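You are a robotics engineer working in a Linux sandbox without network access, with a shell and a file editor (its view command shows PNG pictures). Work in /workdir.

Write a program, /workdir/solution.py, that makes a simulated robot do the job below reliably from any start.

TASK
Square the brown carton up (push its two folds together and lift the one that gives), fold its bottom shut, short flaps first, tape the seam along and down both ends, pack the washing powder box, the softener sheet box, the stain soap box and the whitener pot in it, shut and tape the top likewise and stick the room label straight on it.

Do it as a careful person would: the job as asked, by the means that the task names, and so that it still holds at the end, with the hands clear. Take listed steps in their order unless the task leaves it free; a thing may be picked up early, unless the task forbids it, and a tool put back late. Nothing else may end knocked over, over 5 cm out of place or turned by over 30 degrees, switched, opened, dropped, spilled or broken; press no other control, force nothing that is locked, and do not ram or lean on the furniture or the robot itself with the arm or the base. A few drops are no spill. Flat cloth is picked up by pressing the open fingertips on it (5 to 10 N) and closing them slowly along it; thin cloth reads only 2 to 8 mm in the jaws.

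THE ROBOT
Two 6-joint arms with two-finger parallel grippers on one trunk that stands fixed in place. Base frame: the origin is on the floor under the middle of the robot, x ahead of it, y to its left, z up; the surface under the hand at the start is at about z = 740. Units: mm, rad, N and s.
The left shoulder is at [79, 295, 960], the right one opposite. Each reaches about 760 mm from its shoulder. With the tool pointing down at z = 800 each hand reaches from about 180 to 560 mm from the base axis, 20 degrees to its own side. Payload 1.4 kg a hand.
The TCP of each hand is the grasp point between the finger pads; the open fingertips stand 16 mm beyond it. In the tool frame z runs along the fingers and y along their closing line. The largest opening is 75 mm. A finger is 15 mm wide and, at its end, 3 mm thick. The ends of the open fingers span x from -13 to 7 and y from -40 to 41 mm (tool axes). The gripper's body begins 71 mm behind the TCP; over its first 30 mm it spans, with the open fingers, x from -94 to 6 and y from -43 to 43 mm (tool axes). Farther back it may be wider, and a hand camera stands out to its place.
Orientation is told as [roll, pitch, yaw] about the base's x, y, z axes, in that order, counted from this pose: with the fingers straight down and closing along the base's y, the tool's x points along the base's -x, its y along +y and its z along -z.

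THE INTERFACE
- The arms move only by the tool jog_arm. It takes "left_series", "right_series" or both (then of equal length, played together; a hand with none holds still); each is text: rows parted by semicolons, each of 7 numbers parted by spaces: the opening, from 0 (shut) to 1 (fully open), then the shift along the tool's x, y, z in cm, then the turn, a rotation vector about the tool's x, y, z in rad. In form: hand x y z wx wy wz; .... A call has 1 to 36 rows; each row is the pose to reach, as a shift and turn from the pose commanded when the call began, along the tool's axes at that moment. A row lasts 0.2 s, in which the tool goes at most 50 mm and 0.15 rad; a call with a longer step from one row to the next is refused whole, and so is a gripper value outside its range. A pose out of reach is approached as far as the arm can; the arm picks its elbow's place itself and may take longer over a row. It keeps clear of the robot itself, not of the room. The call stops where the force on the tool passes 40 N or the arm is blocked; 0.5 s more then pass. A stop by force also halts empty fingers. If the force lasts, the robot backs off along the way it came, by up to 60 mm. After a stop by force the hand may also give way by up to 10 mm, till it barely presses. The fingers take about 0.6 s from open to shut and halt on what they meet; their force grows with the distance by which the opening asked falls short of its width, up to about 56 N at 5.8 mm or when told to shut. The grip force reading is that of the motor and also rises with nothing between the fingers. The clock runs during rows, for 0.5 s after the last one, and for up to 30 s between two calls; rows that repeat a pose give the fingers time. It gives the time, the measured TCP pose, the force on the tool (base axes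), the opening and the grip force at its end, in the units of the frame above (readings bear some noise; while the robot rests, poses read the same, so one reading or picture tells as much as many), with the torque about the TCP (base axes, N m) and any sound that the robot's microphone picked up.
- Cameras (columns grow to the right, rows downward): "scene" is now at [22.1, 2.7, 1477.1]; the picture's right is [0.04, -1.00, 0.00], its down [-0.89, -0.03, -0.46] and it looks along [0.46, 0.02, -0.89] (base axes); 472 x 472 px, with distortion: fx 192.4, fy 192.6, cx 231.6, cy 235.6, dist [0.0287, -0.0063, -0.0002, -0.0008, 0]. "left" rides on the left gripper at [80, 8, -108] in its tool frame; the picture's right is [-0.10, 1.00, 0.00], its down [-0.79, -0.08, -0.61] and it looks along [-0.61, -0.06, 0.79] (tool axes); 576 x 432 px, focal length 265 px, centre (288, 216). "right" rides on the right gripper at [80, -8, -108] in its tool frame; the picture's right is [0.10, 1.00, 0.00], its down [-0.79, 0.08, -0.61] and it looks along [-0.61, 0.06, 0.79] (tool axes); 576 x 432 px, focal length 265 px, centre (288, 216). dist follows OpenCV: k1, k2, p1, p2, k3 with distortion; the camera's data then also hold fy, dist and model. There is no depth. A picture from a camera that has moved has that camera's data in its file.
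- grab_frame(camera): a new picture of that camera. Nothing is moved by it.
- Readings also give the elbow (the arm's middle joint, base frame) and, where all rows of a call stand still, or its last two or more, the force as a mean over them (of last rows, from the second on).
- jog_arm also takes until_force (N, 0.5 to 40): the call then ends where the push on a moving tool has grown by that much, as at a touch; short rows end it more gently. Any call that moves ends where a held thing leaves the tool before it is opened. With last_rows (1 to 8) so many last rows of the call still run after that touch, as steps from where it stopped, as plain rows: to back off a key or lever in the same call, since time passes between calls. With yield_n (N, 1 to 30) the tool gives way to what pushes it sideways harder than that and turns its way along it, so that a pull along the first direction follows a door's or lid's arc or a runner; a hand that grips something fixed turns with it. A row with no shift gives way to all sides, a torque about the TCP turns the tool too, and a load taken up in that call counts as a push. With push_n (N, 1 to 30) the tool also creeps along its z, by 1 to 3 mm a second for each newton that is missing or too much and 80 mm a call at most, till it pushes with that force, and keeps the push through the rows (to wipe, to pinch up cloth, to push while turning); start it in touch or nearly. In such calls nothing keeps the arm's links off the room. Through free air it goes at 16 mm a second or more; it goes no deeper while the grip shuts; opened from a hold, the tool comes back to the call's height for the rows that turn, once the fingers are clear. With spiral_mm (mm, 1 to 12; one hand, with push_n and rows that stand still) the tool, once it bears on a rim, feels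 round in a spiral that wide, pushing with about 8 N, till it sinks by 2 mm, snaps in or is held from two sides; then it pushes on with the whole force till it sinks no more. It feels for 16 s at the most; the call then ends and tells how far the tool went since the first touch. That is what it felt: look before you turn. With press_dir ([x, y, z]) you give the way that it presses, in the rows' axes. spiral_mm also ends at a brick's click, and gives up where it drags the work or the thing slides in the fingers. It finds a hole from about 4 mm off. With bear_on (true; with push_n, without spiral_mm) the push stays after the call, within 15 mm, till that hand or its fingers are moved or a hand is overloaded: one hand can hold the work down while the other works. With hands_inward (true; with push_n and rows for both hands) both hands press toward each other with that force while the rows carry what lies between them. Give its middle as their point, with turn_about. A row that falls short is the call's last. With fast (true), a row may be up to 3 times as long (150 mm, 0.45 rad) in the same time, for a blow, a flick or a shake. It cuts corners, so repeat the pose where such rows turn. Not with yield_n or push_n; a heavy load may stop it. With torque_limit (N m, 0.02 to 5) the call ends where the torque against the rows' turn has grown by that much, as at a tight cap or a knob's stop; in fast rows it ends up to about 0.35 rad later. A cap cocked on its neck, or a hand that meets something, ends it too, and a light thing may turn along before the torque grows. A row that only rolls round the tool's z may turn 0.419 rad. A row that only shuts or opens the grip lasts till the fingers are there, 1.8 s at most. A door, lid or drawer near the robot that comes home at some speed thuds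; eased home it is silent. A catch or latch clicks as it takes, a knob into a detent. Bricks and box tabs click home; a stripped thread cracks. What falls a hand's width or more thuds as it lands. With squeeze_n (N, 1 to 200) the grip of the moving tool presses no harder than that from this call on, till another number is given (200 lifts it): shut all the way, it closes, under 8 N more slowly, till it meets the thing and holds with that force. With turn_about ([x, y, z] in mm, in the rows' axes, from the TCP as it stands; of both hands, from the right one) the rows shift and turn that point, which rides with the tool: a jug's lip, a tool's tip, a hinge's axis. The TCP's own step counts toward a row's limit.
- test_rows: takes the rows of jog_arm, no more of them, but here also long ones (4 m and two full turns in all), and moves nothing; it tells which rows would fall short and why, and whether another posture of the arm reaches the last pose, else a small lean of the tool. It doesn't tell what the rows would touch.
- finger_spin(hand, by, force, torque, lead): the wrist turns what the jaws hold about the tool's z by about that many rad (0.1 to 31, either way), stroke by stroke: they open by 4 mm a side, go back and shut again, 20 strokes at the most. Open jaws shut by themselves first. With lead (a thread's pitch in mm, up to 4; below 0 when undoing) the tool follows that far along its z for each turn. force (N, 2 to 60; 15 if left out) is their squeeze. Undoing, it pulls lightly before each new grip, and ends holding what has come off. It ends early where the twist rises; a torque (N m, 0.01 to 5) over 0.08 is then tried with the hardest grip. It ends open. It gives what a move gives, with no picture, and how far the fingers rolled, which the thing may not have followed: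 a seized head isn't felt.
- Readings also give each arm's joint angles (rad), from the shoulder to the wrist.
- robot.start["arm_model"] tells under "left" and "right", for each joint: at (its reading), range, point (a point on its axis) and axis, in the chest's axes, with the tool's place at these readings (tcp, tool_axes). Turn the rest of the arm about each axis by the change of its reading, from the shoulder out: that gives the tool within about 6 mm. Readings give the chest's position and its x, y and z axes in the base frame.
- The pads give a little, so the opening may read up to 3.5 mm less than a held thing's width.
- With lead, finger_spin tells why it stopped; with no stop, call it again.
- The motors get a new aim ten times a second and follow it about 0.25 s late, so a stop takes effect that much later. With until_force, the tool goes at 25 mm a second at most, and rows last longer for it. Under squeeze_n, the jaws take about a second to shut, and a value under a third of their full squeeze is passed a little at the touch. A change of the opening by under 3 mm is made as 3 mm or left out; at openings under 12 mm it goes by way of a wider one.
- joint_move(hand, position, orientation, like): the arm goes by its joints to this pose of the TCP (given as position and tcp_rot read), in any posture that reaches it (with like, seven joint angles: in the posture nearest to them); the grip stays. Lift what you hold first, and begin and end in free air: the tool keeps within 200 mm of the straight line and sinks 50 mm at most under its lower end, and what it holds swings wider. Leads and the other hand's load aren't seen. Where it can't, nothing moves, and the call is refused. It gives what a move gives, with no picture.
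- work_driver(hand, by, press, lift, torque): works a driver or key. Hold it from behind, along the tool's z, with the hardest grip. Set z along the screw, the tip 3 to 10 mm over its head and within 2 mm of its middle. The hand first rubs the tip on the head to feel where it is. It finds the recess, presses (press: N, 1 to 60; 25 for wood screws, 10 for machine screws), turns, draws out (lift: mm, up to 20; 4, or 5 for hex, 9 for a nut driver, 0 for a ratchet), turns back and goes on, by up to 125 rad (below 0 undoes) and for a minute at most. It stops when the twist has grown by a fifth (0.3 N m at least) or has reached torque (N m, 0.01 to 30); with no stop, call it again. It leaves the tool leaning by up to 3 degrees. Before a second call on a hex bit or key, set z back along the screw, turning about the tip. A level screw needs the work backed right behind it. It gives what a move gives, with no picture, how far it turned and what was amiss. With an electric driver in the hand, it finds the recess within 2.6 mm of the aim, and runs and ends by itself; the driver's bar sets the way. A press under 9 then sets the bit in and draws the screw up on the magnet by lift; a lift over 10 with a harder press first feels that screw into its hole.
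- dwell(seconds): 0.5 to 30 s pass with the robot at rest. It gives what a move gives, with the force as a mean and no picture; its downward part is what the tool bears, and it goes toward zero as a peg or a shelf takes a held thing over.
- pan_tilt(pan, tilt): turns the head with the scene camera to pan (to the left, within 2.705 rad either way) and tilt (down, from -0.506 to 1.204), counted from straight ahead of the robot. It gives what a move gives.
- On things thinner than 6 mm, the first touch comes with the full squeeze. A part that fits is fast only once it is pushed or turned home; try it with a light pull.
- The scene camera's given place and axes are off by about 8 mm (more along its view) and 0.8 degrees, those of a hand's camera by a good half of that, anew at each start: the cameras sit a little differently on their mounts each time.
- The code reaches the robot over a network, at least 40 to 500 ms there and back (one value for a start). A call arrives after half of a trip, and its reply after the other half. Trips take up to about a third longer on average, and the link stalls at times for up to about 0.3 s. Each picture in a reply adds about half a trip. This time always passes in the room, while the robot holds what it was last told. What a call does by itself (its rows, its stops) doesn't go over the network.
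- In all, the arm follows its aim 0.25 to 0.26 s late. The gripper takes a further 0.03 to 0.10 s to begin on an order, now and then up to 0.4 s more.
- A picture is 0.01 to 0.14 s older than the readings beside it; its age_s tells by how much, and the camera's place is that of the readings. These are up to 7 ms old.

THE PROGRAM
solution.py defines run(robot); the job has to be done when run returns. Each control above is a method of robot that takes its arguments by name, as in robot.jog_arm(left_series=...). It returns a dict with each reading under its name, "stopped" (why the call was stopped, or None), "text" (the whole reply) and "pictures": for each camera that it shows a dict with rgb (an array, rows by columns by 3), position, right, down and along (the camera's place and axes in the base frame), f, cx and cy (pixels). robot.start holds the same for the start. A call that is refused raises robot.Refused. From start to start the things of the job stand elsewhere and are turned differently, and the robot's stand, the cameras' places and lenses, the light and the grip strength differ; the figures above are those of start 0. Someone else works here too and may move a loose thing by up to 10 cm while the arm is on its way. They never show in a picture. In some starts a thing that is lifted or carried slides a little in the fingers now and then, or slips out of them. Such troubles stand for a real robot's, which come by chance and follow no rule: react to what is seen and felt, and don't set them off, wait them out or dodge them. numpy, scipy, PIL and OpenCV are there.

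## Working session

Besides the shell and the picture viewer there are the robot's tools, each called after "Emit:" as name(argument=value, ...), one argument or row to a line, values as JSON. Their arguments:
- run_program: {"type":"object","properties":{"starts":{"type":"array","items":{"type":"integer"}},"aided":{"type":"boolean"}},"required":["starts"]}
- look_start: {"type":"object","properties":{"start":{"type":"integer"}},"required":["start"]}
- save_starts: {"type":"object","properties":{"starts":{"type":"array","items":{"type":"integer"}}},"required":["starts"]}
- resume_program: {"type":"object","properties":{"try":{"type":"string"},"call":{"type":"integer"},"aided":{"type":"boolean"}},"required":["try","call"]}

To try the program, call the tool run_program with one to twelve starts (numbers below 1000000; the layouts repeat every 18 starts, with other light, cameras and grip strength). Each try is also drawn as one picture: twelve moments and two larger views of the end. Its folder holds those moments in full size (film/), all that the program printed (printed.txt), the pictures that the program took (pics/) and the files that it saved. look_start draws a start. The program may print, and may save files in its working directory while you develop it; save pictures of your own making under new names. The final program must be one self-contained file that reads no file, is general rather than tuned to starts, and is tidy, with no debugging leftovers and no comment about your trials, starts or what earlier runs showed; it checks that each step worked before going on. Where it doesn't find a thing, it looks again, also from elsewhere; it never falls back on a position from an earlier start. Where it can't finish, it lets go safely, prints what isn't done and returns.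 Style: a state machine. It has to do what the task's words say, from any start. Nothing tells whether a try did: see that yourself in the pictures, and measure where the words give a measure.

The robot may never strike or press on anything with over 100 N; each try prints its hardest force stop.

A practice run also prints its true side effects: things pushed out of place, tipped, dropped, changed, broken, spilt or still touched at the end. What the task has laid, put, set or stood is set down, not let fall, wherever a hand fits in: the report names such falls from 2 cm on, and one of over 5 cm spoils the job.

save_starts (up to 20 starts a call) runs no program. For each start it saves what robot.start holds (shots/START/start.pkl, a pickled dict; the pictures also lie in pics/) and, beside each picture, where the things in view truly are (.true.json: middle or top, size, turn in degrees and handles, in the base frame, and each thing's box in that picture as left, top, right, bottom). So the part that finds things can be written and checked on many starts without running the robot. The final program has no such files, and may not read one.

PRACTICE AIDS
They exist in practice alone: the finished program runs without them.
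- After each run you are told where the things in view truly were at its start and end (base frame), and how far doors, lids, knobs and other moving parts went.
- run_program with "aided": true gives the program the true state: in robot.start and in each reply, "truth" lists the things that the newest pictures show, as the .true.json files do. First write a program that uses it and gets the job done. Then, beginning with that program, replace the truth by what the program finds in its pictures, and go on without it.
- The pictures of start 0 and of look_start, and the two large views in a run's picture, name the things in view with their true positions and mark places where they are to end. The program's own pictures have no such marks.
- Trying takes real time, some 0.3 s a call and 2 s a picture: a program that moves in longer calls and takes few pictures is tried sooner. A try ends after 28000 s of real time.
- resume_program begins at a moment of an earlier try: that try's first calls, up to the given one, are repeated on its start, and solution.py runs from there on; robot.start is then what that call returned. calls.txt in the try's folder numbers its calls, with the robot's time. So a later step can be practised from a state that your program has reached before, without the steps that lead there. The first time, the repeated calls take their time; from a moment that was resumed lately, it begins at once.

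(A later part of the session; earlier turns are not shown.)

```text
pick_good: the stain soap box is out of reach
pick_good: the stain soap box is out of reach
back_off@459 give_up@463 end@467 clock 1051 real 1303 F(430,53,790) y-20 t90  TODO 4

start 85: the program ran to its end; ended at 1305 s after 685 calls; force stops 0; side effects: none; picture: runs/143_start85/film.png
truly, at the start (base frame, mm): brown carton middle [390.0, -6.0, 742.0], turned -92.0 degrees; washing powder box middle [384.0, 212.0, 760.0], turned -20.0 degrees; brown carton inside top [348.0, -5.0, 818.0], turned -92.0 degrees; softener sheet box middle [413.0, 292.0, 757.0], turned -20.0 degrees; stain soap box middle [404.0, 392.0, 757.0], turned -20.0 degrees; whitener pot middle [485.0, 363.0, 764.0], turned -20.0 degrees; room label middle [628.0, -446.0, 815.0], turned -79.0 degrees; goods tray middle [414.0, 295.0, 746.0], turned -20.0 degrees; brown carton back bottom flap middle [299.0, -153.0, 751.0], turned to 0.0 degrees (shut 90.0, open 0.0); brown carton front bottom flap middle [304.0, -3.0, 742.0], turned to 0.0 degrees (shut 90.0, open 0.0); brown carton left bottom flap middle [309.0, 32.0, 748.0], turned to 0.0 degrees (shut 90.0, open 0.0); brown carton back wall middle [385.0, -156.0, 751.0], turned to 178.0 degrees (shut 90.0, open 0.0); brown carton left wall middle [392.0, 29.0, 748.0], turned to 2.0 degrees (shut 90.0, open 0.0); brown carton back top flap middle [471.0, -159.0, 751.0], turned to 0.0 degrees (shut 90.0, open 0.0); brown carton front top flap middle [477.0, -9.0, 742.0], turned to 0.0 degrees (shut 90.0, open 0.0); brown carton left top flap middle [474.0, 26.0, 748.0], turned to 0.0 degrees (shut 90.0, open 0.0)
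truly, at the end (base frame, mm): brown carton middle [414.0, 51.0, 790.0], turned -15.0 degrees; washing powder box middle [386.0, 18.0, 762.0], turned -17.0 degrees; softener sheet box middle [374.0, -54.0, 759.0], turned -14.0 degrees; stain soap box middle [374.0, -50.0, 785.0], turned -104.0 degrees; whitener pot middle [393.0, 13.0, 798.0], turned -7.0 degrees; room label middle [408.0, 7.0, 840.0], turned -105.0 degrees; red tape gun middle [399.0, -403.0, 769.0], turned 10.0 degrees; goods tray middle [414.0, 295.0, 746.0], turned -20.0 degrees
truly, parts that move: brown carton back bottom flap turns from 90 (shut) to 0 (open) degrees: 0 at the start, -3 to 90.4 on the way, 90 at the end; brown carton front bottom flap turns from 90 (shut) to 0 (open) degrees: 0 at the start, -12.9 to 90.4 on the way, 90 at the end; brown carton left bottom flap turns from 90 (shut) to 0 (open) degrees: 0 at the start, -18.8 to 154.2 on the way, 89.7 at the end; brown carton back wall turns from 90 (shut) to 0 (open) degrees: 178 at the start, 45 to 178 on the way, 91.9 at the end; brown carton left wall turns from 90 (shut) to 0 (open) degrees: 2 at the start, 2 to 135 on the way, 88.1 at the end; brown carton back top flap turns from 90 (shut) to 0 (open) degrees: 0 at the start, 0 to 90.5 on the way, 90.2 at the end; brown carton front top flap turns from 90 (shut) to 0 (open) degrees: 0 at the start, -2.3 to 90.4 on the way, 90.3 at the end; brown carton left top flap turns from 90 (shut) to 0 (open) degrees: 0 at the start, -99.8 to 115.9 on the way, 90 at the end
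stick_label@642 press_label@662 end@685 clock 1305 real 1868 F(414,51,790) y-15 t90 room l[408,7,840] y-105 t0 [839,840] TODO 0

start 86: the program ran to its end; ended at 1240 s after 668 calls; force stops 0; side effects: none; picture: runs/143_start86/film.png
truly, at the start (base frame, mm): brown carton middle [407.0, -31.0, 742.0], turned -95.0 degrees; washing powder box middle [547.0, 277.0, 760.0], turned 100.0 degrees; brown carton inside top [365.0, -28.0, 818.0], turned -95.0 degrees; softener sheet box middle [463.0, 263.0, 757.0], turned 100.0 degrees; stain soap box middle [381.0, 204.0, 757.0], turned 100.0 degrees; whitener pot middle [366.0, 289.0, 764.0], turned 100.0 degrees; room label middle [619.0, -370.0, 815.0], turned -90.0 degrees; brown carton front bottom flap middle [321.0, -24.0, 742.0], turned to 0.0 degrees (shut 90.0, open 0.0); brown carton left bottom flap middle [328.0, 11.0, 748.0], turned to 0.0 degrees (shut 90.0, open 0.0); brown carton back bottom flap middle [307.0, -173.0, 751.0], turned to 0.0 degrees (shut 90.0, open 0.0); goods tray middle [460.0, 262.0, 746.0], turned 100.0 degrees; brown carton left wall middle [410.0, 4.0, 748.0], turned to 2.0 degrees (shut 90.0, open 0.0); brown carton back wall middle [393.0, -181.0, 751.0], turned to 178.0 degrees (shut 90.0, open 0.0); brown carton left top flap middle [492.0, -4.0, 748.0], turned to 0.0 degrees (shut 90.0, open 0.0); brown carton front top flap middle [493.0, -39.0, 742.0], turned to 0.0 degrees (shut 90.0, open 0.0); brown carton back top flap middle [479.0, -188.0, 751.0], turned to 0.0 degrees (shut 90.0, open 0.0)
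truly, at the end (base frame, mm): brown carton middle [427.0, 49.0, 790.0], turned -14.0 degrees; washing powder box middle [416.0, 9.0, 763.0], turned 164.0 degrees; softener sheet box middle [401.0, -61.0, 760.0], turned 168.0 degrees; stain soap box middle [397.0, -54.0, 786.0], turned 76.0 degrees; whitener pot middle [411.0, 10.0, 799.0], turned 112.0 degrees; room label middle [422.0, 6.0, 840.0], turned -104.0 degrees; red tape gun middle [408.0, -377.0, 769.0], turned 1.0 degrees; goods tray middle [460.0, 262.0, 746.0], turned 100.0 degrees
truly, parts that move: brown carton front bottom flap turns from 90 (shut) to 0 (open) degrees: 0 at the start, -13.5 to 90.5 on the way, 90 at the end; brown carton left bottom flap turns from 90 (shut) to 0 (open) degrees: 0 at the start, -18.5 to 158.8 on the way, 89.7 at the end; brown carton back bottom flap turns from 90 (shut) to 0 (open) degrees: 0 at the start, -0.8 to 90.4 on the way, 90 at the end; brown carton left wall turns from 90 (shut) to 0 (open) degrees: 2 at the start, 2 to 135 on the way, 87.4 at the end; brown carton back wall turns from 90 (shut) to 0 (open) degrees: 178 at the start, 45 to 178 on the way, 92.6 at the end; brown carton left top flap turns from 90 (shut) to 0 (open) degrees: 0 at the start, -99.6 to 124.1 on the way, 90 at the end; brown carton front top flap turns from 90 (shut) to 0 (open) degrees: 0 at the start, -0.8 to 90.4 on the way, 90.3 at the end; brown carton back top flap turns from 90 (shut) to 0 (open) degrees: 0 at the start, 0 to 90.3 on the way, 90.2 at the end
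stick_label@625 press_label@645 end@668 clock 1240 real 1799 F(427,49,790) y-14 t90 room l[422,6,840] y-104 t0 [839,840] TODO 0

start 87: the program ran to its end; ended at 1171 s after 663 calls; force stops 0; side effects: none; picture: runs/143_start87/film.png
truly, at the start (base frame, mm): brown carton middle [435.0, -13.0, 742.0], turned -88.0 degrees; washing powder box middle [415.0, 300.0, 760.0], turned -87.0 degrees; brown carton inside top [393.0, -14.0, 818.0], turned -88.0 degrees; softener sheet box middle [500.0, 305.0, 757.0], turned -87.0 degrees; stain soap box middle [588.0, 353.0, 757.0], turned -87.0 degrees; whitener pot middle [593.0, 267.0, 764.0], turned -87.0 degrees; room label middle [624.0, -381.0, 815.0], turned -94.0 degrees; brown carton front bottom flap middle [349.0, -16.0, 742.0], turned to 0.0 degrees (shut 90.0, open 0.0); brown carton back bottom flap middle [355.0, -166.0, 751.0], turned to 0.0 degrees (shut 90.0, open 0.0); brown carton left bottom flap middle [352.0, 19.0, 748.0], turned to 0.0 degrees (shut 90.0, open 0.0); brown carton back wall middle [441.0, -162.0, 751.0], turned to 178.0 degrees (shut 90.0, open 0.0); brown carton left wall middle [434.0, 22.0, 748.0], turned to 2.0 degrees (shut 90.0, open 0.0); brown carton front top flap middle [522.0, -9.0, 742.0], turned to 0.0 degrees (shut 90.0, open 0.0); brown carton left top flap middle [516.0, 26.0, 748.0], turned to 0.0 degrees (shut 90.0, open 0.0); brown carton back top flap middle [528.0, -159.0, 751.0], turned to 0.0 degrees (shut 90.0, open 0.0); red tape gun middle [393.0, -385.0, 769.0], turned 8.0 degrees
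truly, at the end (base frame, mm): brown carton middle [412.0, 47.0, 790.0], turned -15.0 degrees; washing powder box middle [384.0, 12.0, 762.0], turned -15.0 degrees; softener sheet box middle [369.0, -57.0, 759.0], turned -13.0 degrees; stain soap box middle [368.0, -53.0, 785.0], turned -105.0 degrees; whitener pot middle [388.0, 12.0, 798.0], turned -76.0 degrees; room label middle [407.0, -2.0, 840.0], turned -106.0 degrees; red tape gun middle [394.0, -385.0, 769.0], turned 8.0 degrees; goods tray middle [503.0, 305.0, 746.0], turned -87.0 degrees
truly, parts that move: brown carton front bottom flap turns from 90 (shut) to 0 (open) degrees: 0 at the start, -12.8 to 90.4 on the way, 90 at the end; brown carton back bottom flap turns from 90 (shut) to 0 (open) degrees: 0 at the start, -0.6 to 90.4 on the way, 90 at the end; brown carton left bottom flap turns from 90 (shut) to 0 (open) degrees: 0 at the start, -18.5 to 154.5 on the way, 89.7 at the end; brown carton back wall turns from 90 (shut) to 0 (open) degrees: 178 at the start, 45 to 178 on the way, 92.4 at the end; brown carton left wall turns from 90 (shut) to 0 (open) degrees: 2 at the start, 2 to 135 on the way, 87.6 at the end; brown carton front top flap turns from 90 (shut) to 0 (open) degrees: 0 at the start, -3.9 to 90.4 on the way, 90.3 at the end; brown carton left top flap turns from 90 (shut) to 0 (open) degrees: 0 at the start, -100 to 100.2 on the way, 90 at the end; brown carton back top flap turns from 90 (shut) to 0 (open) degrees: 0 at the start, -0.4 to 90.3 on the way, 90.2 at the end
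stick_label@621 press_label@640 end@663 clock 1171 real 1709 F(412,47,790) y-15 t90 room l[407,-2,840] y-106 t0 [839,840] TODO 0

start 88: the program ran to its end; ended at 1243 s after 654 calls; force stops 0; side effects: none; picture: runs/143_start88/film.png
truly, at the start (base frame, mm): brown carton middle [456.0, -47.0, 742.0], turned -105.0 degrees; washing powder box middle [554.0, 195.0, 760.0], turned 40.0 degrees; brown carton inside top [415.0, -36.0, 818.0], turned -105.0 degrees; softener sheet box middle [499.0, 261.0, 757.0], turned 40.0 degrees; stain soap box middle [408.0, 303.0, 757.0], turned 40.0 degrees; whitener pot middle [474.0, 358.0, 764.0], turned 40.0 degrees; room label middle [721.0, -442.0, 815.0], turned -113.0 degrees; brown carton back bottom flap middle [333.0, -169.0, 751.0], turned to 0.0 degrees (shut 90.0, open 0.0); brown carton front bottom flap middle [373.0, -25.0, 742.0], turned to 0.0 degrees (shut 90.0, open 0.0); brown carton left bottom flap middle [385.0, 8.0, 748.0], turned to 0.0 degrees (shut 90.0, open 0.0); brown carton back wall middle [417.0, -192.0, 751.0], turned to 178.0 degrees (shut 90.0, open 0.0); brown carton left wall middle [465.0, -13.0, 748.0], turned to 2.0 degrees (shut 90.0, open 0.0); brown carton back top flap middle [500.0, -214.0, 751.0], turned to 0.0 degrees (shut 90.0, open 0.0); brown carton front top flap middle [539.0, -70.0, 742.0], turned to 0.0 degrees (shut 90.0, open 0.0); brown carton left top flap middle [545.0, -35.0, 748.0], turned to 0.0 degrees (shut 90.0, open 0.0); goods tray middle [497.0, 263.0, 746.0], turned 40.0 degrees
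truly, at the end (base frame, mm): brown carton middle [417.0, 69.0, 790.0], turned -19.0 degrees; washing powder box middle [389.0, 39.0, 762.0], turned -18.0 degrees; brown carton inside top [392.0, -3.0, 748.0], turned -19.0 degrees; softener sheet box middle [369.0, -29.0, 759.0], turned -17.0 degrees; stain soap box middle [366.0, -27.0, 785.0], turned 71.0 degrees; whitener pot middle [391.0, 37.0, 798.0], turned 52.0 degrees; room label middle [405.0, 23.0, 840.0], turned -110.0 degrees; red tape gun middle [473.0, -423.0, 769.0], turned 11.0 degrees; goods tray middle [497.0, 264.0, 746.0], turned 40.0 degrees
truly, parts that move: brown carton back bottom flap turns from 90 (shut) to 0 (open) degrees: 0 at the start, -1.6 to 90.4 on the way, 90 at the end; brown carton front bottom flap turns from 90 (shut) to 0 (open) degrees: 0 at the start, -13.8 to 90.5 on the way, 90 at the end; brown carton left bottom flap turns from 90 (shut) to 0 (open) degrees: 0 at the start, -18.3 to 159.9 on the way, 89.7 at the end; brown carton back wall turns from 90 (shut) to 0 (open) degrees: 178 at the start, 45 to 178 on the way, 91.8 at the end; brown carton left wall turns from 90 (shut) to 0 (open) degrees: 2 at the start, 2 to 135 on the way, 88.2 at the end; brown carton back top flap turns from 90 (shut) to 0 (open) degrees: 0 at the start, 0 to 90.3 on the way, 90.2 at the end; brown carton front top flap turns from 90 (shut) to 0 (open) degrees: 0 at the start, -1.5 to 90.3 on the way, 90.3 at the end; brown carton left top flap turns from 90 (shut) to 0 (open) degrees: 0 at the start, -100.8 to 100.1 on the way, 90 at the end
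stick_label@612 press_label@632 end@654 clock 1242 real 1797 F(417,69,790) y-19 t90 room l[405,23,840] y-110 t0 [839,840] TODO 0

start 89: the program ran to its end; ended at 705 s after 322 calls; force stops 0; side effects: none; picture: runs/143_start89/film.png
truly, at the start (base frame, mm): brown carton middle [430.0, -36.0, 742.0], turned -93.0 degrees; washing powder box middle [553.0, 327.0, 760.0], turned 108.0 degrees; brown carton inside top [388.0, -34.0, 818.0], turned -93.0 degrees; softener sheet box middle [472.0, 300.0, 757.0], turned 108.0 degrees; stain soap box middle [399.0, 230.0, 757.0], turned 108.0 degrees; whitener pot middle [372.0, 312.0, 764.0], turned 108.0 degrees; room label middle [691.0, -385.0, 815.0], turned -106.0 degrees; brown carton front bottom flap middle [344.0, -32.0, 742.0], turned to 0.0 degrees (shut 90.0, open 0.0); brown carton back bottom flap middle [337.0, -182.0, 751.0], turned to 0.0 degrees (shut 90.0, open 0.0); brown carton left bottom flap middle [349.0, 3.0, 748.0], turned to 0.0 degrees (shut 90.0, open 0.0); brown carton back wall middle [423.0, -186.0, 751.0], turned to 178.0 degrees (shut 90.0, open 0.0); brown carton left wall middle [432.0, -1.0, 748.0], turned to 2.0 degrees (shut 90.0, open 0.0); goods tray middle [469.0, 299.0, 746.0], turned 108.0 degrees; brown carton front top flap middle [516.0, -40.0, 742.0], turned to 0.0 degrees (shut 90.0, open 0.0); brown carton left top flap middle [514.0, -5.0, 748.0], turned to 0.0 degrees (shut 90.0, open 0.0); brown carton back top flap middle [509.0, -190.0, 751.0], turned to 0.0 degrees (shut 90.0, open 0.0)
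truly, at the end (base frame, mm): brown carton middle [402.0, -379.0, 742.0], turned -21.0 degrees; washing powder box middle [553.0, 327.0, 760.0], turned 108.0 degrees; brown carton inside top [387.0, -418.0, 818.0], turned -21.0 degrees; softener sheet box middle [472.0, 300.0, 757.0], turned 108.0 degrees; stain soap box middle [399.0, 230.0, 757.0], turned 108.0 degrees; whitener pot middle [372.0, 312.0, 764.0], turned 108.0 degrees; room label middle [691.0, -385.0, 815.0], turned -106.0 degrees; brown carton back bottom flap middle [365.0, -457.0, 898.0], turned to -4.7 degrees (shut 90.0, open 0.0); brown carton left bottom flap middle [315.0, -365.0, 820.0], turned to 132.0 degrees (shut 90.0, open 0.0); brown carton back wall middle [396.0, -377.0, 895.0], turned to 87.6 degrees (shut 90.0, open 0.0); brown carton left wall middle [295.0, -338.0, 819.0], turned to 92.4 degrees (shut 90.0, open 0.0); red tape gun middle [366.0, -427.0, 773.0], turned 43.0 degrees; brown carton front bottom flap middle [371.0, -459.0, 742.0], turned to 0.3 degrees (shut 90.0, open 0.0); brown carton back top flap middle [427.0, -296.0, 894.0], turned to 1.5 degrees (shut 90.0, open 0.0); brown carton left top flap middle [324.0, -261.0, 819.0], turned to -0.1 degrees (shut 90.0, open 0.0); brown carton front top flap middle [433.0, -298.0, 745.0], turned to 4.7 degrees (shut 90.0, open 0.0)
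truly, parts that move: brown carton front bottom flap turns from 90 (shut) to 0 (open) degrees: 0 at the start, -14.5 to 90.3 on the way, 0.3 at the end; brown carton back bottom flap turns from 90 (shut) to 0 (open) degrees: 0 at the start, -16.9 to 90.3 on the way, -4.7 at the end; brown carton left bottom flap turns from 90 (shut) to 0 (open) degrees: 0 at the start, -18.6 to 152.5 on the way, 132 at the end; brown carton back wall turns from 90 (shut) to 0 (open) degrees: 178 at the start, 45 to 178 on the way, 87.6 at the end; brown carton left wall turns from 90 (shut) to 0 (open) degrees: 2 at the start, 2 to 135 on the way, 92.4 at the end; brown carton front top flap turns from 90 (shut) to 0 (open) degrees: 0 at the start, -0.5 to 16.7 on the way, 4.7 at the end; brown carton left top flap turns from 90 (shut) to 0 (open) degrees: 0 at the start, -0.1 to 0 on the way, -0.1 at the end; brown carton back top flap turns from 90 (shut) to 0 (open) degrees: 0 at the start, -0.1 to 3.7 on the way, 1.5 at the end
tape_seam: something is in the way of a hand
take_gun: the carton is not as it should be
take_gun: the carton is not as it should be
take_gun: the carton is not as it should be
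take_gun: the carton is not as it should be
take_gun: the carton is not as it should be
take_gun: the carton is not as it should be
take_gun: the carton is not as it should be
back_off@316 give_up@319 end@322 clock 704 real 934 mid(399,-378,818) y-21 t0 bBf=-4 lBf=132 lw=92 rBf=82 TODO 5
```

```bash
cd /workdir; ls; wc -l src/*; ls runs | tail -20
```

```text
bak
dev
pics
runs
shots
solution.py
src
start0
tmp
   312 src/a_core.py
   436 src/b_see.py
   247 src/c_rig.py
   608 src/d_job.py
   310 src/e_tape.py
   110 src/f_turn.py
   199 src/g_pack.py
   119 src/h_label.py
    73 src/y_recover.py
     8 src/z_run.py
  2422 total
134_start71
140_start54
140_start57
140_start60
140_start64
140_start68
141_start60
142_start68
143_start72
143_start73
143_start74
143_start75
143_start77
143_start78
143_start82
143_start85
143_start86
143_start87
143_start88
143_start89
```

```bash
cd /workdir; cat runs/143_start89/log.txt | head -80; cat runs/143_start89/marks.txt
```

```text
== 0 get_ready clock 0
1 get_ready:1083 pan_tilt  
2 park:1066 joint_move  
3 park:1066 joint_move  
  # 5 ['taken']
== 5 survey clock 11
  # 7 ['taken']
  # 8 ['taken']
   fit see_flat:1104 [ 418.1 -113.2   -2.2   -4.8] 36 / 49 mid(426,-111,746) y-93 t0 
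   fit see_label:2233 [ 681.  -384.6  -15.2] 11 / 12 mid(426,-111,746) y-93 t0 
== 8 calibrate clock 13
10 photograp:1136 l[261,-50,937] e[-1,0,-2] r1 w75 F7 mid(426,-111,746) y-93 t0 
  # 11 ['taken']
12 photograp:1136 l[366,-9,883] e[1,3,0] r1 w75 F7 B(423,-186,751) L(432,-1,748) 
  # 13 ['taken']
14 photograp:1136 l[386,11,866] e[-1,3,-7] r1 w75 F7 mid(426,-111,746) y-93 t0 
  # 15 ['taken']
16 photograp:1136 l[369,1,972] e[1,1,2] r0 w75 F11 mid(426,-111,746) y-93 t0 
  # 17 ['taken']
18 photograp:1136 l[223,-96,919] e[-3,0,2] r1 w75 F3 mid(426,-111,746) y-93 t0 
  # 19 ['taken']
22 photograp:1136 r[291,-241,929] e[-2,2,0] r1 w75 F4 B(423,-186,751) L(432,-1,748) 
  # 23 ['taken']
24 photograp:1136 r[316,-165,881] e[-2,1,-2] r1 w75 F4 B(423,-186,751) L(432,-1,748) 
  # 25 ['taken']
26 photograp:1136 r[233,-83,919] e[-2,0,-4] r1 w75 F6 B(423,-186,751) L(432,-1,748) 
  # 27 ['taken']
28 photograp:1136 r[351,-150,906] e[-2,0,0] r0 w75 F7 mid(426,-111,746) y-93 t0 
  # 29 ['taken']
30 photograp:1136 r[423,-229,885] e[0,-3,2] r1 w75 F11 B(423,-186,751) L(432,-1,748) 
  # 31 ['taken']
  # 33 ['taken']
   fit see_flat:1104 [ 417.8 -113.7   -2.2   -5.2] 41 / 49 B(423,-186,751) R(422,-221,744) 
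   fit calibrate:1174 [-60.2   9.   15.4  81.7  -8.4  16.9   2.    9.2   2.6   3.7   1.2   2.3  50.8  -3.3  -9.6 -37.2  20.3   5.7   0.    0.1  -7.4  -4.7  -6.3   1.4  -4.3  -2.4  -0.    6.  -14.8 -12.9 427.5 -95.2  -0. ] 571 / 827 B(423,-186,751) R(422,-221,744) 
== 33 survey clock 93
  # 35 ['taken']
  # 36 ['taken']
   fit see_flat:1104 [427.7 -96.1  -1.5  -2.9] 39 / 49 B(423,-186,751) R(422,-221,744) 
   fit see_label:2233 [ 695.8 -364.3  -15. ] 11 / 12 B(423,-186,751) R(422,-221,744) 
== 36 place_flat clock 96
37 place_fla:1251 l[413,0,842] e[-2,-4,2] r0 w0 F11 r[411,-196,843] e[-2,0,3] r0 w1 F3 mid(427,-111,746) 
38 place_fla:1252 l[408,2,758] e[-7,-2,-7] r1 w0 F1 r[406,-197,765] e[-6,-1,0] r1 w1 F1 mid(427,-111,746) 
39 place_fla:1253 l[406,5,748] e[-9,1,-3] r2 w0 F10 r[405,-197,754] e[-7,-1,3] r1 w1 F11 mid(427,-111,746) 
40 place_fla:1254 l[390,50,748] e[-5,0,-3] r1 w1 F10 r[399,-147,755] e[1,3,4] r0 w1 F12 mid(420,-68,746) 
41 place_fla:1255 l[397,47,753] e[2,-3,-1] r1 w0 F3 r[399,-148,754] e[2,2,0] r0 w1 F3 mid(420,-68,746) 
42 place_fla:1256 l[400,43,841] e[6,-7,1] r1 w0 F3 r[401,-149,836] e[3,2,-4] r1 w1 F4 mid(420,-68,746) 
  # 44 ['taken']
   fit see_flat:1104 [420.1 -53.3   0.1  -2.1] 46 / 49 mid(420,-68,746) 
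== 44 calibrate clock 117
45 photograp:1136 l[294,80,928] e[-1,3,-1] r0 w75 F6 mid(420,-68,746) 
  # 46 ['taken']
47 photograp:1136 l[262,11,933] e[-1,0,-6] r1 w75 F6 mid(420,-68,746) 
  # 48 ['taken']
49 photograp:1136 l[328,90,933] e[0,2,-6] r1 w75 F8 mid(420,-68,746) 
  # 50 ['taken']
51 photograp:1136 l[351,-17,905] e[-3,0,-1] r0 w75 F9 mid(419,-68,746) y-91 t0 
  # 52 ['taken']
53 photograp:1136 l[311,-83,976] e[1,0,1] r0 w75 F11 mid(420,-68,746) 
  # 54 ['taken']
55 photograp:1136 l[423,3,913] e[8,-2,0] r2 w75 F15 mid(420,-68,746) 
  # 56 ['taken']
57 photograp:1136 l[445,141,908] e[-1,1,-6] r1 w75 F10 mid(420,-68,746) 
  # 58 ['taken']
60 photograp:1136 r[425,-168,886] e[0,-1,3] r1 w74 F10 mid(420,-68,746) 
  # 61 ['taken']
62 photograp:1136 r[354,-89,903] e[0,1,-3] r1 w74 F7 mid(420,-68,746) 
  # 63 ['taken']
64 photograp:1136 r[294,-66,871] e[-2,-1,-2] r1 w74 F4 B(418,-143,751) L(422,42,748) 
  # 65 ['taken']
66 photograp:1136 r[236,-25,919] e[0,-2,-4] r1 w74 F4 B(418,-143,751) L(422,42,748) 
  # 67 ['taken']
68 photograp:1136 r[317,-106,880] e[-2,0,-3] r1 w74 F5 B(418,-143,751) L(422,42,748) 
  # 69 ['taken']
70 photograp:1136 r[294,-184,929] e[-1,-1,0] r0 w74 F4 B(418,-143,751) L(422,42,748) 
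  # 71 ['taken']
72 photograp:1136 r[344,-234,913] e[-2,0,-1] r0 w74 F7 B(418,-143,751) L(422,42,748) 
  # 73 ['taken']
  # 75 ['taken']
   fit see_flat:1104 [420.1 -53.1   0.2  -1.5] 43 / 49  
   fit calibrate:1174 [-64.1   6.8  17.2  84.7 -11.4  17.1   2.2   9.1   1.7   1.1  -0.4   1.8  50.5   0.5  -6.  -44.2  17.7   1.6  -0.5  -0.6  -6.7  -8.2  -1.7   3.4  -4.8  -1.5  -2.1   5.3 -16.3 -20.  427.2 -93.7   0.1] 1279 / 1921  
get_ready@0 survey@5 calibrate@8 survey@33 place_flat@36 calibrate@44 survey@75 slide_gun_aside@78 survey@91 place_flat@94 open_carton@94 take_tube@118 stand_up@123 square_up@125 fold_short_flaps@135 fold_long_flaps@181 take_gun@197 tape_far_end@209 tape_seam@229 back_off@255 lay_gun_down@258 after_taping@263 take_gun@263 back_off@268 take_gun@271 back_off@276 take_gun@279 back_off@284 take_gun@287 back_off@292 take_gun@295 back_off@300 take_gun@303 back_off@308 take_gun@311 back_off@316 give_up@319
```

```bash
cd /workdir; awk '/^== 197 /,/^== 271 /' runs/143_start89/log.txt | cut -c1-220
```

```text
== 197 take_gun clock 437
  # 199 ['taken']
   fit see_gun:1608 [ 380.6 -425.2   53. ] 101 / 132 mid(391,-48,864) bBf=51 fBf=52 lBf=89 lw=87 rBf=92
  # 200 ['taken']
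   fit see_carto:1377 [0.2 0.  0.1 0.1] 69 / 89 mid(391,-48,864) bBf=51 fBf=52 lBf=89 lw=87 rBf=92
   seen [392.7 -32.6 863. ] yaw -2.7 corner 88.1 [90,90,52,52] 
201 grip_gun:1631 r[368,-473,823] e[0,-2,2] r1 w75 F3 mid(391,-48,864) bBf=51 fBf=52 lBf=89 lw=87 rBf=92
  # 202 ['taken']
   fit see_gun:1608 [ 386.3 -428.6   54.8] 153 / 281 mid(391,-48,864) bBf=51 fBf=52 lBf=89 lw=87 rBf=92
203 grip_gun:1636 r[374,-475,772] e[-1,-1,1] r0 w60 F6 mid(391,-48,864) bBf=51 fBf=52 lBf=89 lw=87 rBf=92
204 grip_gun:1637 r[372,-473,747] e[-3,1,1] r0 w60 F3 mid(391,-48,864) bBf=51 fBf=52 lBf=89 lw=87 rBf=92
205 grip_gun:1637 r[379,-479,748] e[2,-4,3] r1 w60 F7 mid(391,-48,864) bBf=51 fBf=52 lBf=89 lw=87 rBf=92
206 grip_gun:1637 r[373,-471,742] e[-2,0,-2] r0 w60 F4 mid(391,-48,864) bBf=51 fBf=52 lBf=89 lw=87 rBf=92
207 grip_gun:1638 r[376,-472,742] e[1,0,-1] r1 w22 F4 mid(391,-48,864) bBf=51 fBf=52 lBf=89 lw=87 rBf=92
  # 208 ['taken']
   fit see_hold:1670 [-0.  -0.1  5.9 -0.3  0.5  1.8] 111 / 241 mid(391,-48,864) bBf=51 fBf=52 lBf=89 lw=87 rBf=92
209 take_gun:1722 G[128,-295,-37] b16 roll-89 f[-2,-1,1] true[119,-322,-39] mid(391,-48,864) bBf=51 fBf=52 lBf=89 lw=87 rBf=92
== 209 tape_far_end clock 458
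211 tape_far_:1854 G[69,-2,67] b73 roll-1 f[0,-1,2] true[60,-16,66] mid(391,-48,864) bBf=51 fBf=52 lBf=89 lw=87 rBf=92
  # 212 ['taken']
   fit see_hold:1670 [-0.2 -0.3 -0.5 -1.9 -0.7 -0.1] 120 / 171 mid(391,-48,864) bBf=51 fBf=52 lBf=89 lw=87 rBf=92
214 tape_far_:1856 l[312,-26,992] e[-3,3,-3] r1 w60 F9 mid(391,-48,864) bBf=51 fBf=52 lBf=89 lw=87 rBf=92
215 tape_far_:1857 l[312,-24,962] e[-3,5,2] r1 w60 F6 mid(392,-52,864) bBf=55 fBf=52 lBf=89 lw=87 rBf=92
216 tape_far_:1857 l[309,-23,934] e[-7,8,-10] r3 w57 F5 B(388,-135,864) R(278,-61,864) bBf=78 fBf=53 lBf=89 lw=87 rBf=92
217 tape_far_:1857 l[307,-24,929] e[-12,11,0] r3 w44 F18 B(390,-142,864) R(277,-70,864) bBf=51 fBf=55 lBf=89 lw=87 rBf=92
218 tape_far_:1857 l[305,-23,923] e[-19,15,9] r4 w40 F29 mid(389,-64,864) bBf=51 fBf=52 lBf=88 lw=87 rBf=92
219 tape_far_:1857 l[311,-25,924] e[-18,16,10] r6 w40 F26 B(392,-144,864) R(281,-70,864) bBf=51 fBf=55 lBf=88 lw=87 rBf=92
220 tape_far_:1860 G[146,-7,-24] b85 roll-0 f[0,1,0] true[136,-23,-23] B(392,-142,864) R(282,-67,864) bBf=51 fBf=56 lBf=88 lw=87 rBf=92
221 hover:1790 G[136,-3,-46] b88 roll1 f[1,1,0] true[130,-14,-43] mid(394,-65,864) bBf=51 fBf=56 lBf=88 lw=87 rBf=92
222 hover:1790 G[136,-2,-54] b88 roll1 f[0,1,0] true[131,-13,-53] mid(394,-65,864) bBf=51 fBf=56 lBf=88 lw=87 rBf=92
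223 press_on:1796 l[313,2,922] e[-2,31,7] r8 w40 F21 G[135,3,-64] b87 roll1 f[-3,-1,2] true[126,-10,-61] mid(393,-44,872) bBf=51 fBf=67 ftf=4 lBf=89 lw=87 rBf=92
224 press_on:1797 l[313,4,923] e[-1,33,8] r9 w40 F19 G[132,2,-59] b87 roll1 f[-8,-1,2] true[127,-12,-55] mid(393,-43,872) bBf=51 fBf=68 ftf=5 lBf=89 lw=87 rBf=92
  # 225 ['heard: rip']
225 roll:1816 l[313,4,923] e[-1,33,8] r9 w40 F20 G[132,1,-34] b85 roll2 f[-8,0,2] true[128,-11,-30] B(391,-119,881) R(281,-45,872) bBf=51 fBf=68 ftf=5 lBf=89 lw=87 rBf=92
226 roll:1816 l[313,4,923] e[-1,33,8] r9 w40 F20 G[131,2,-26] b84 roll2 f[-9,-1,2] true[128,-10,-22] B(391,-119,881) R(281,-45,872) bBf=51 fBf=68 ftf=5 lBf=89 lw=87 rBf=92
227 roll:1816 l[313,4,923] e[-1,33,8] r9 w40 F20 G[131,1,-17] b83 roll2 f[-9,-1,3] true[127,-11,-14] B(391,-119,881) R(281,-45,872) bBf=51 fBf=68 ftf=5 lBf=89 lw=87 rBf=92
228 roll:1816 l[313,5,923] e[-2,34,8] r9 w40 F20 G[131,0,-15] b83 roll2 f[-9,-1,3] true[126,-11,-11] B(391,-119,881) R(281,-45,872) bBf=51 fBf=68 ftf=5 lBf=89 lw=87 rBf=92
229 ease:1803 l[311,4,921] e[-3,33,6] r9 w40 F20 G[125,0,-16] b83 roll1 f[0,0,0] true[128,-15,-15] B(391,-117,879) R(281,-43,870) bBf=51 fBf=68 ftf=8 lBf=89 lw=87 rBf=92
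== 229 tape_seam clock 504
230 hover:1790 G[127,0,-1] b82 roll1 f[0,0,0] true[129,-17,0] B(391,-117,879) R(281,-42,870) bBf=51 fBf=68 ftf=8 lBf=89 lw=87 rBf=92
231 hover:1790 G[126,-2,20] b82 roll1 f[0,0,0] true[128,-15,21] B(391,-116,879) R(281,-42,870) bBf=51 fBf=68 ftf=8 lBf=89 lw=87 rBf=92
232 hover:1790 G[106,-1,16] b74 roll1 f[-1,0,1] true[108,-13,17] B(391,-113,879) R(281,-39,870) bBf=45 fBf=69 ftf=10 lBf=89 lw=87 rBf=92
233 hover:1793 G[107,1,15] b74 roll1 f[-1,0,1] true[108,-14,16] B(391,-112,878) R(281,-38,869) bBf=45 fBf=69 ftf=12 lBf=89 lw=87 rBf=92
234 hover:1793 G[107,0,16] b74 roll1 f[-2,-1,2] true[110,-13,16] B(391,-112,878) R(281,-37,869) bBf=45 fBf=69 ftf=12 lBf=89 lw=87 rBf=92
235 press_on:1796 G[101,-1,12] b74 roll1 f[-1,-1,-1] true[102,-13,13] B(391,-111,874) R(281,-36,866) bBf=38 fBf=67 ftf=15 lBf=89 lw=87 rBf=92
236 press_on:1797 G[93,-3,4] b75 roll1 f[-1,-1,-5] true[96,-14,6] B(391,-112,871) R(281,-37,865) bBf=37 fBf=66 ftf=16 lBf=109 lw=87 rBf=92
237 roll:1816 G[83,-9,1] b74 roll-0 f[-3,1,-6] true[86,-21,-4] B(387,-114,871) R(279,-36,865) bBf=37 fBf=66 ftf=16 lBf=124 lw=87 rBf=92
238 roll:1816 G[82,-12,3] b71 roll-0 f[-3,3,-7] true[84,-23,-3] B(382,-115,873) R(277,-35,866) bBf=37 fBf=67 ftf=16 lBf=128 lw=87 rBf=92
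  # 239 ['stopped in row 2 (left hand): the held thing left the tool; the commanded pose is now the measured one']
240 roll:1816 G[78,-14,4] b68 roll-1 f[-4,4,-6] true[80,-26,-1] B(374,-115,876) R(272,-30,868) bBf=37 fBf=65 ftf=15 lBf=132 lw=87 rBf=92 rtf=2
241 roll:1816 G[51,-5,2] b68 roll-2 f[-5,3,-5] true[52,-17,-4] mid(368,-39,869) bBf=41 fBf=49 ftf=14 lBf=120 lw=87 rBf=92
  # 242 ['heard: snap']
242 ease:1803 G[32,-13,-13] b74 roll-0 f[1,1,1] true[33,-23,-21] B(399,-137,869) R(298,-49,864) bBf=44 fBf=33 ftf=5 lBf=87 lw=88 rBf=92
243 hover:1790 G[108,3,29] b74 roll2 f[0,0,-1] true[110,2,21] B(446,-110,864) R(347,-19,864) bBf=43 fBf=36 ftf=5 lBf=87 lw=88 rBf=92
244 hover:1793 G[90,2,10] b77 roll1 f[0,0,1] true[93,0,3] B(445,-111,864) R(348,-20,864) bBf=42 fBf=36 ftf=5 lBf=90 lw=88 rBf=92
245 hover:1793 G[90,1,10] b77 roll1 f[0,-1,2] true[92,0,2] B(445,-111,864) R(348,-20,864) bBf=42 fBf=37 ftf=5 lBf=91 lw=88 rBf=92
246 press_on:1796 G[86,-3,6] b78 roll-0 f[0,-1,1] true[87,-5,-1] B(444,-113,864) R(348,-20,864) bBf=42 fBf=37 ftf=5 lBf=89 lw=88 rBf=92
247 press_on:1797 G[77,-9,-5] b80 roll-1 f[0,0,-4] true[78,-9,-11] B(442,-120,864) R(348,-25,864) bBf=46 btf=3 fBf=33 ftf=4 lBf=88 lw=88 rBf=92
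248 roll:1816 G[59,-9,-20] b83 roll-3 f[-1,0,-2] true[58,-9,-26] mid(454,-44,864) bBf=44 fBf=33 ftf=4 lBf=88 lw=87 rBf=92
249 tape_seam:1877 l[331,-29,1006] e[16,-1,56] r12 w38 F5 mid(452,-45,864) bBf=42 fBf=36 lBf=88 lw=87 rBf=92
250 tape_seam:1878 l[329,166,1031] e[14,5,71] r13 w38 F5 mid(452,-45,864) bBf=42 fBf=36 ftf=4 lBf=88 lw=87 rBf=92
252 roll:1816 G[-26,-19,-41] b81 roll-6 f[1,1,-2] true[-29,-17,-49] mid(377,-43,864) bBf=45 fBf=33 ftf=4 lBf=88 lw=87 rBf=92
  # 253 ['taken']
   fit see_carto:1377 [-12.8   4.6  -3.5   0. ] 70 / 92 mid(377,-43,864) bBf=45 fBf=33 ftf=4 lBf=88 lw=87 rBf=92
   seen [379.9 -28.1 863. ] yaw -6.2 corner 88.1 [90,90,90,90] 
254 tape_seam:1882 l[463,-37,1061] e[14,-2,96] r14 w1 F7 mid(377,-43,864) bBf=45 fBf=33 ftf=4 lBf=88 lw=87 rBf=92
255 tape_seam:1883 l[465,-33,1000] e[16,3,70] r11 w1 F10 mid(377,-44,864) bBf=46 fBf=32 ftf=4 lBf=89 lw=87 rBf=92
== 255 back_off clock 544
256 draw_back:2383 l[471,-35,1085] e[6,-2,85] r12 w1 F5 G[-12,-24,12] b80 roll-6 f[0,0,0] true[-14,-22,-50] mid(377,-44,864) bBf=46 fBf=32 ftf=4 lBf=89 lw=87 rBf=92
257 stand_bac:1267 joint_move  
== 258 lay_gun_down clock 554
259 lay_gun_d:1735 G[163,-311,16] b147 roll-88 f[0,0,0] true[155,-326,-53] mid(397,-399,844) bBf=49 fBf=12 ftf=5 lBf=134 lw=87 rBf=88
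260 lay_gun_d:1736 G[163,-312,-64] b27 roll-87 f[1,1,0] true[157,-328,-134] mid(405,-392,819) bBf=46 fBf=12 ftf=5 lBf=134 lw=87 rBf=88
261 lay_gun_d:1737 G[166,-311,-72] b-96 roll-88 f[1,2,-4] true[160,-328,-137] mid(406,-393,819) bBf=46 ftf=3 lBf=134 lw=87 rBf=88
262 let_go_of:1647 r[377,-474,747] e[-1,0,-1] r0 w60 F3 mid(406,-392,819) bBf=46 ftf=3 lBf=135 lw=87 rBf=88
263 let_go_of:1648 r[380,-475,840] e[2,-1,-7] r1 w60 F6 mid(410,-386,822) bBf=-16 lBf=134 lw=88 rBf=87
== 263 after_taping clock 568
== 263 take_gun clock 568
  # 265 ['taken']
266 search:1076 r[262,-459,965] e[-1,-1,-1] r0 w75 F7 B(396,-377,895) L(295,-338,819) bBf=-4 ftf=4 lBf=132 lw=92
  # 267 ['taken']
   fit see_gun:1608 [ 382.9 -411.6   48. ] 69 / 200 mid(399,-378,818) y-21 t0 bBf=-4 lBf=132 lw=92 rBf=82
  # 268 ['taken']
   fit see_carto:1377 [ 30.   0. -12.   0.] 0 / 173 mid(399,-378,818) y-21 t0 bBf=-4 lBf=132 lw=92 rBf=82
   seen [409.9 -28.1 863. ] yaw -18.2 corner 88.1 [90,90,90,90] 
   fit see_carto:1377 [-131.7 -128.   -37.2    0.2] 4 / 128 mid(399,-378,818) y-21 t0 bBf=-4 lBf=132 lw=92 rBf=82
   seen [ 248.1 -156.1  863. ] yaw -43.4 corner 88.3 [90,90,90,90] 
== 268 back_off clock 576
269 draw_back:2383 l[386,270,1102] e[-1,7,82] r13 w1 F5 r[262,-459,965] e[0,0,0] r1 w75 F3 mid(399,-378,818) y-21 t0 bBf=-4 lBf=132 lw=92 rBf=82
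270 draw_back:2392 r[261,-457,1003] e[0,2,-2] r1 w75 F6 mid(399,-378,818) y-21 t0 bBf=-4 lBf=132 lw=92 rBf=82
== 271 take_gun clock 586
```

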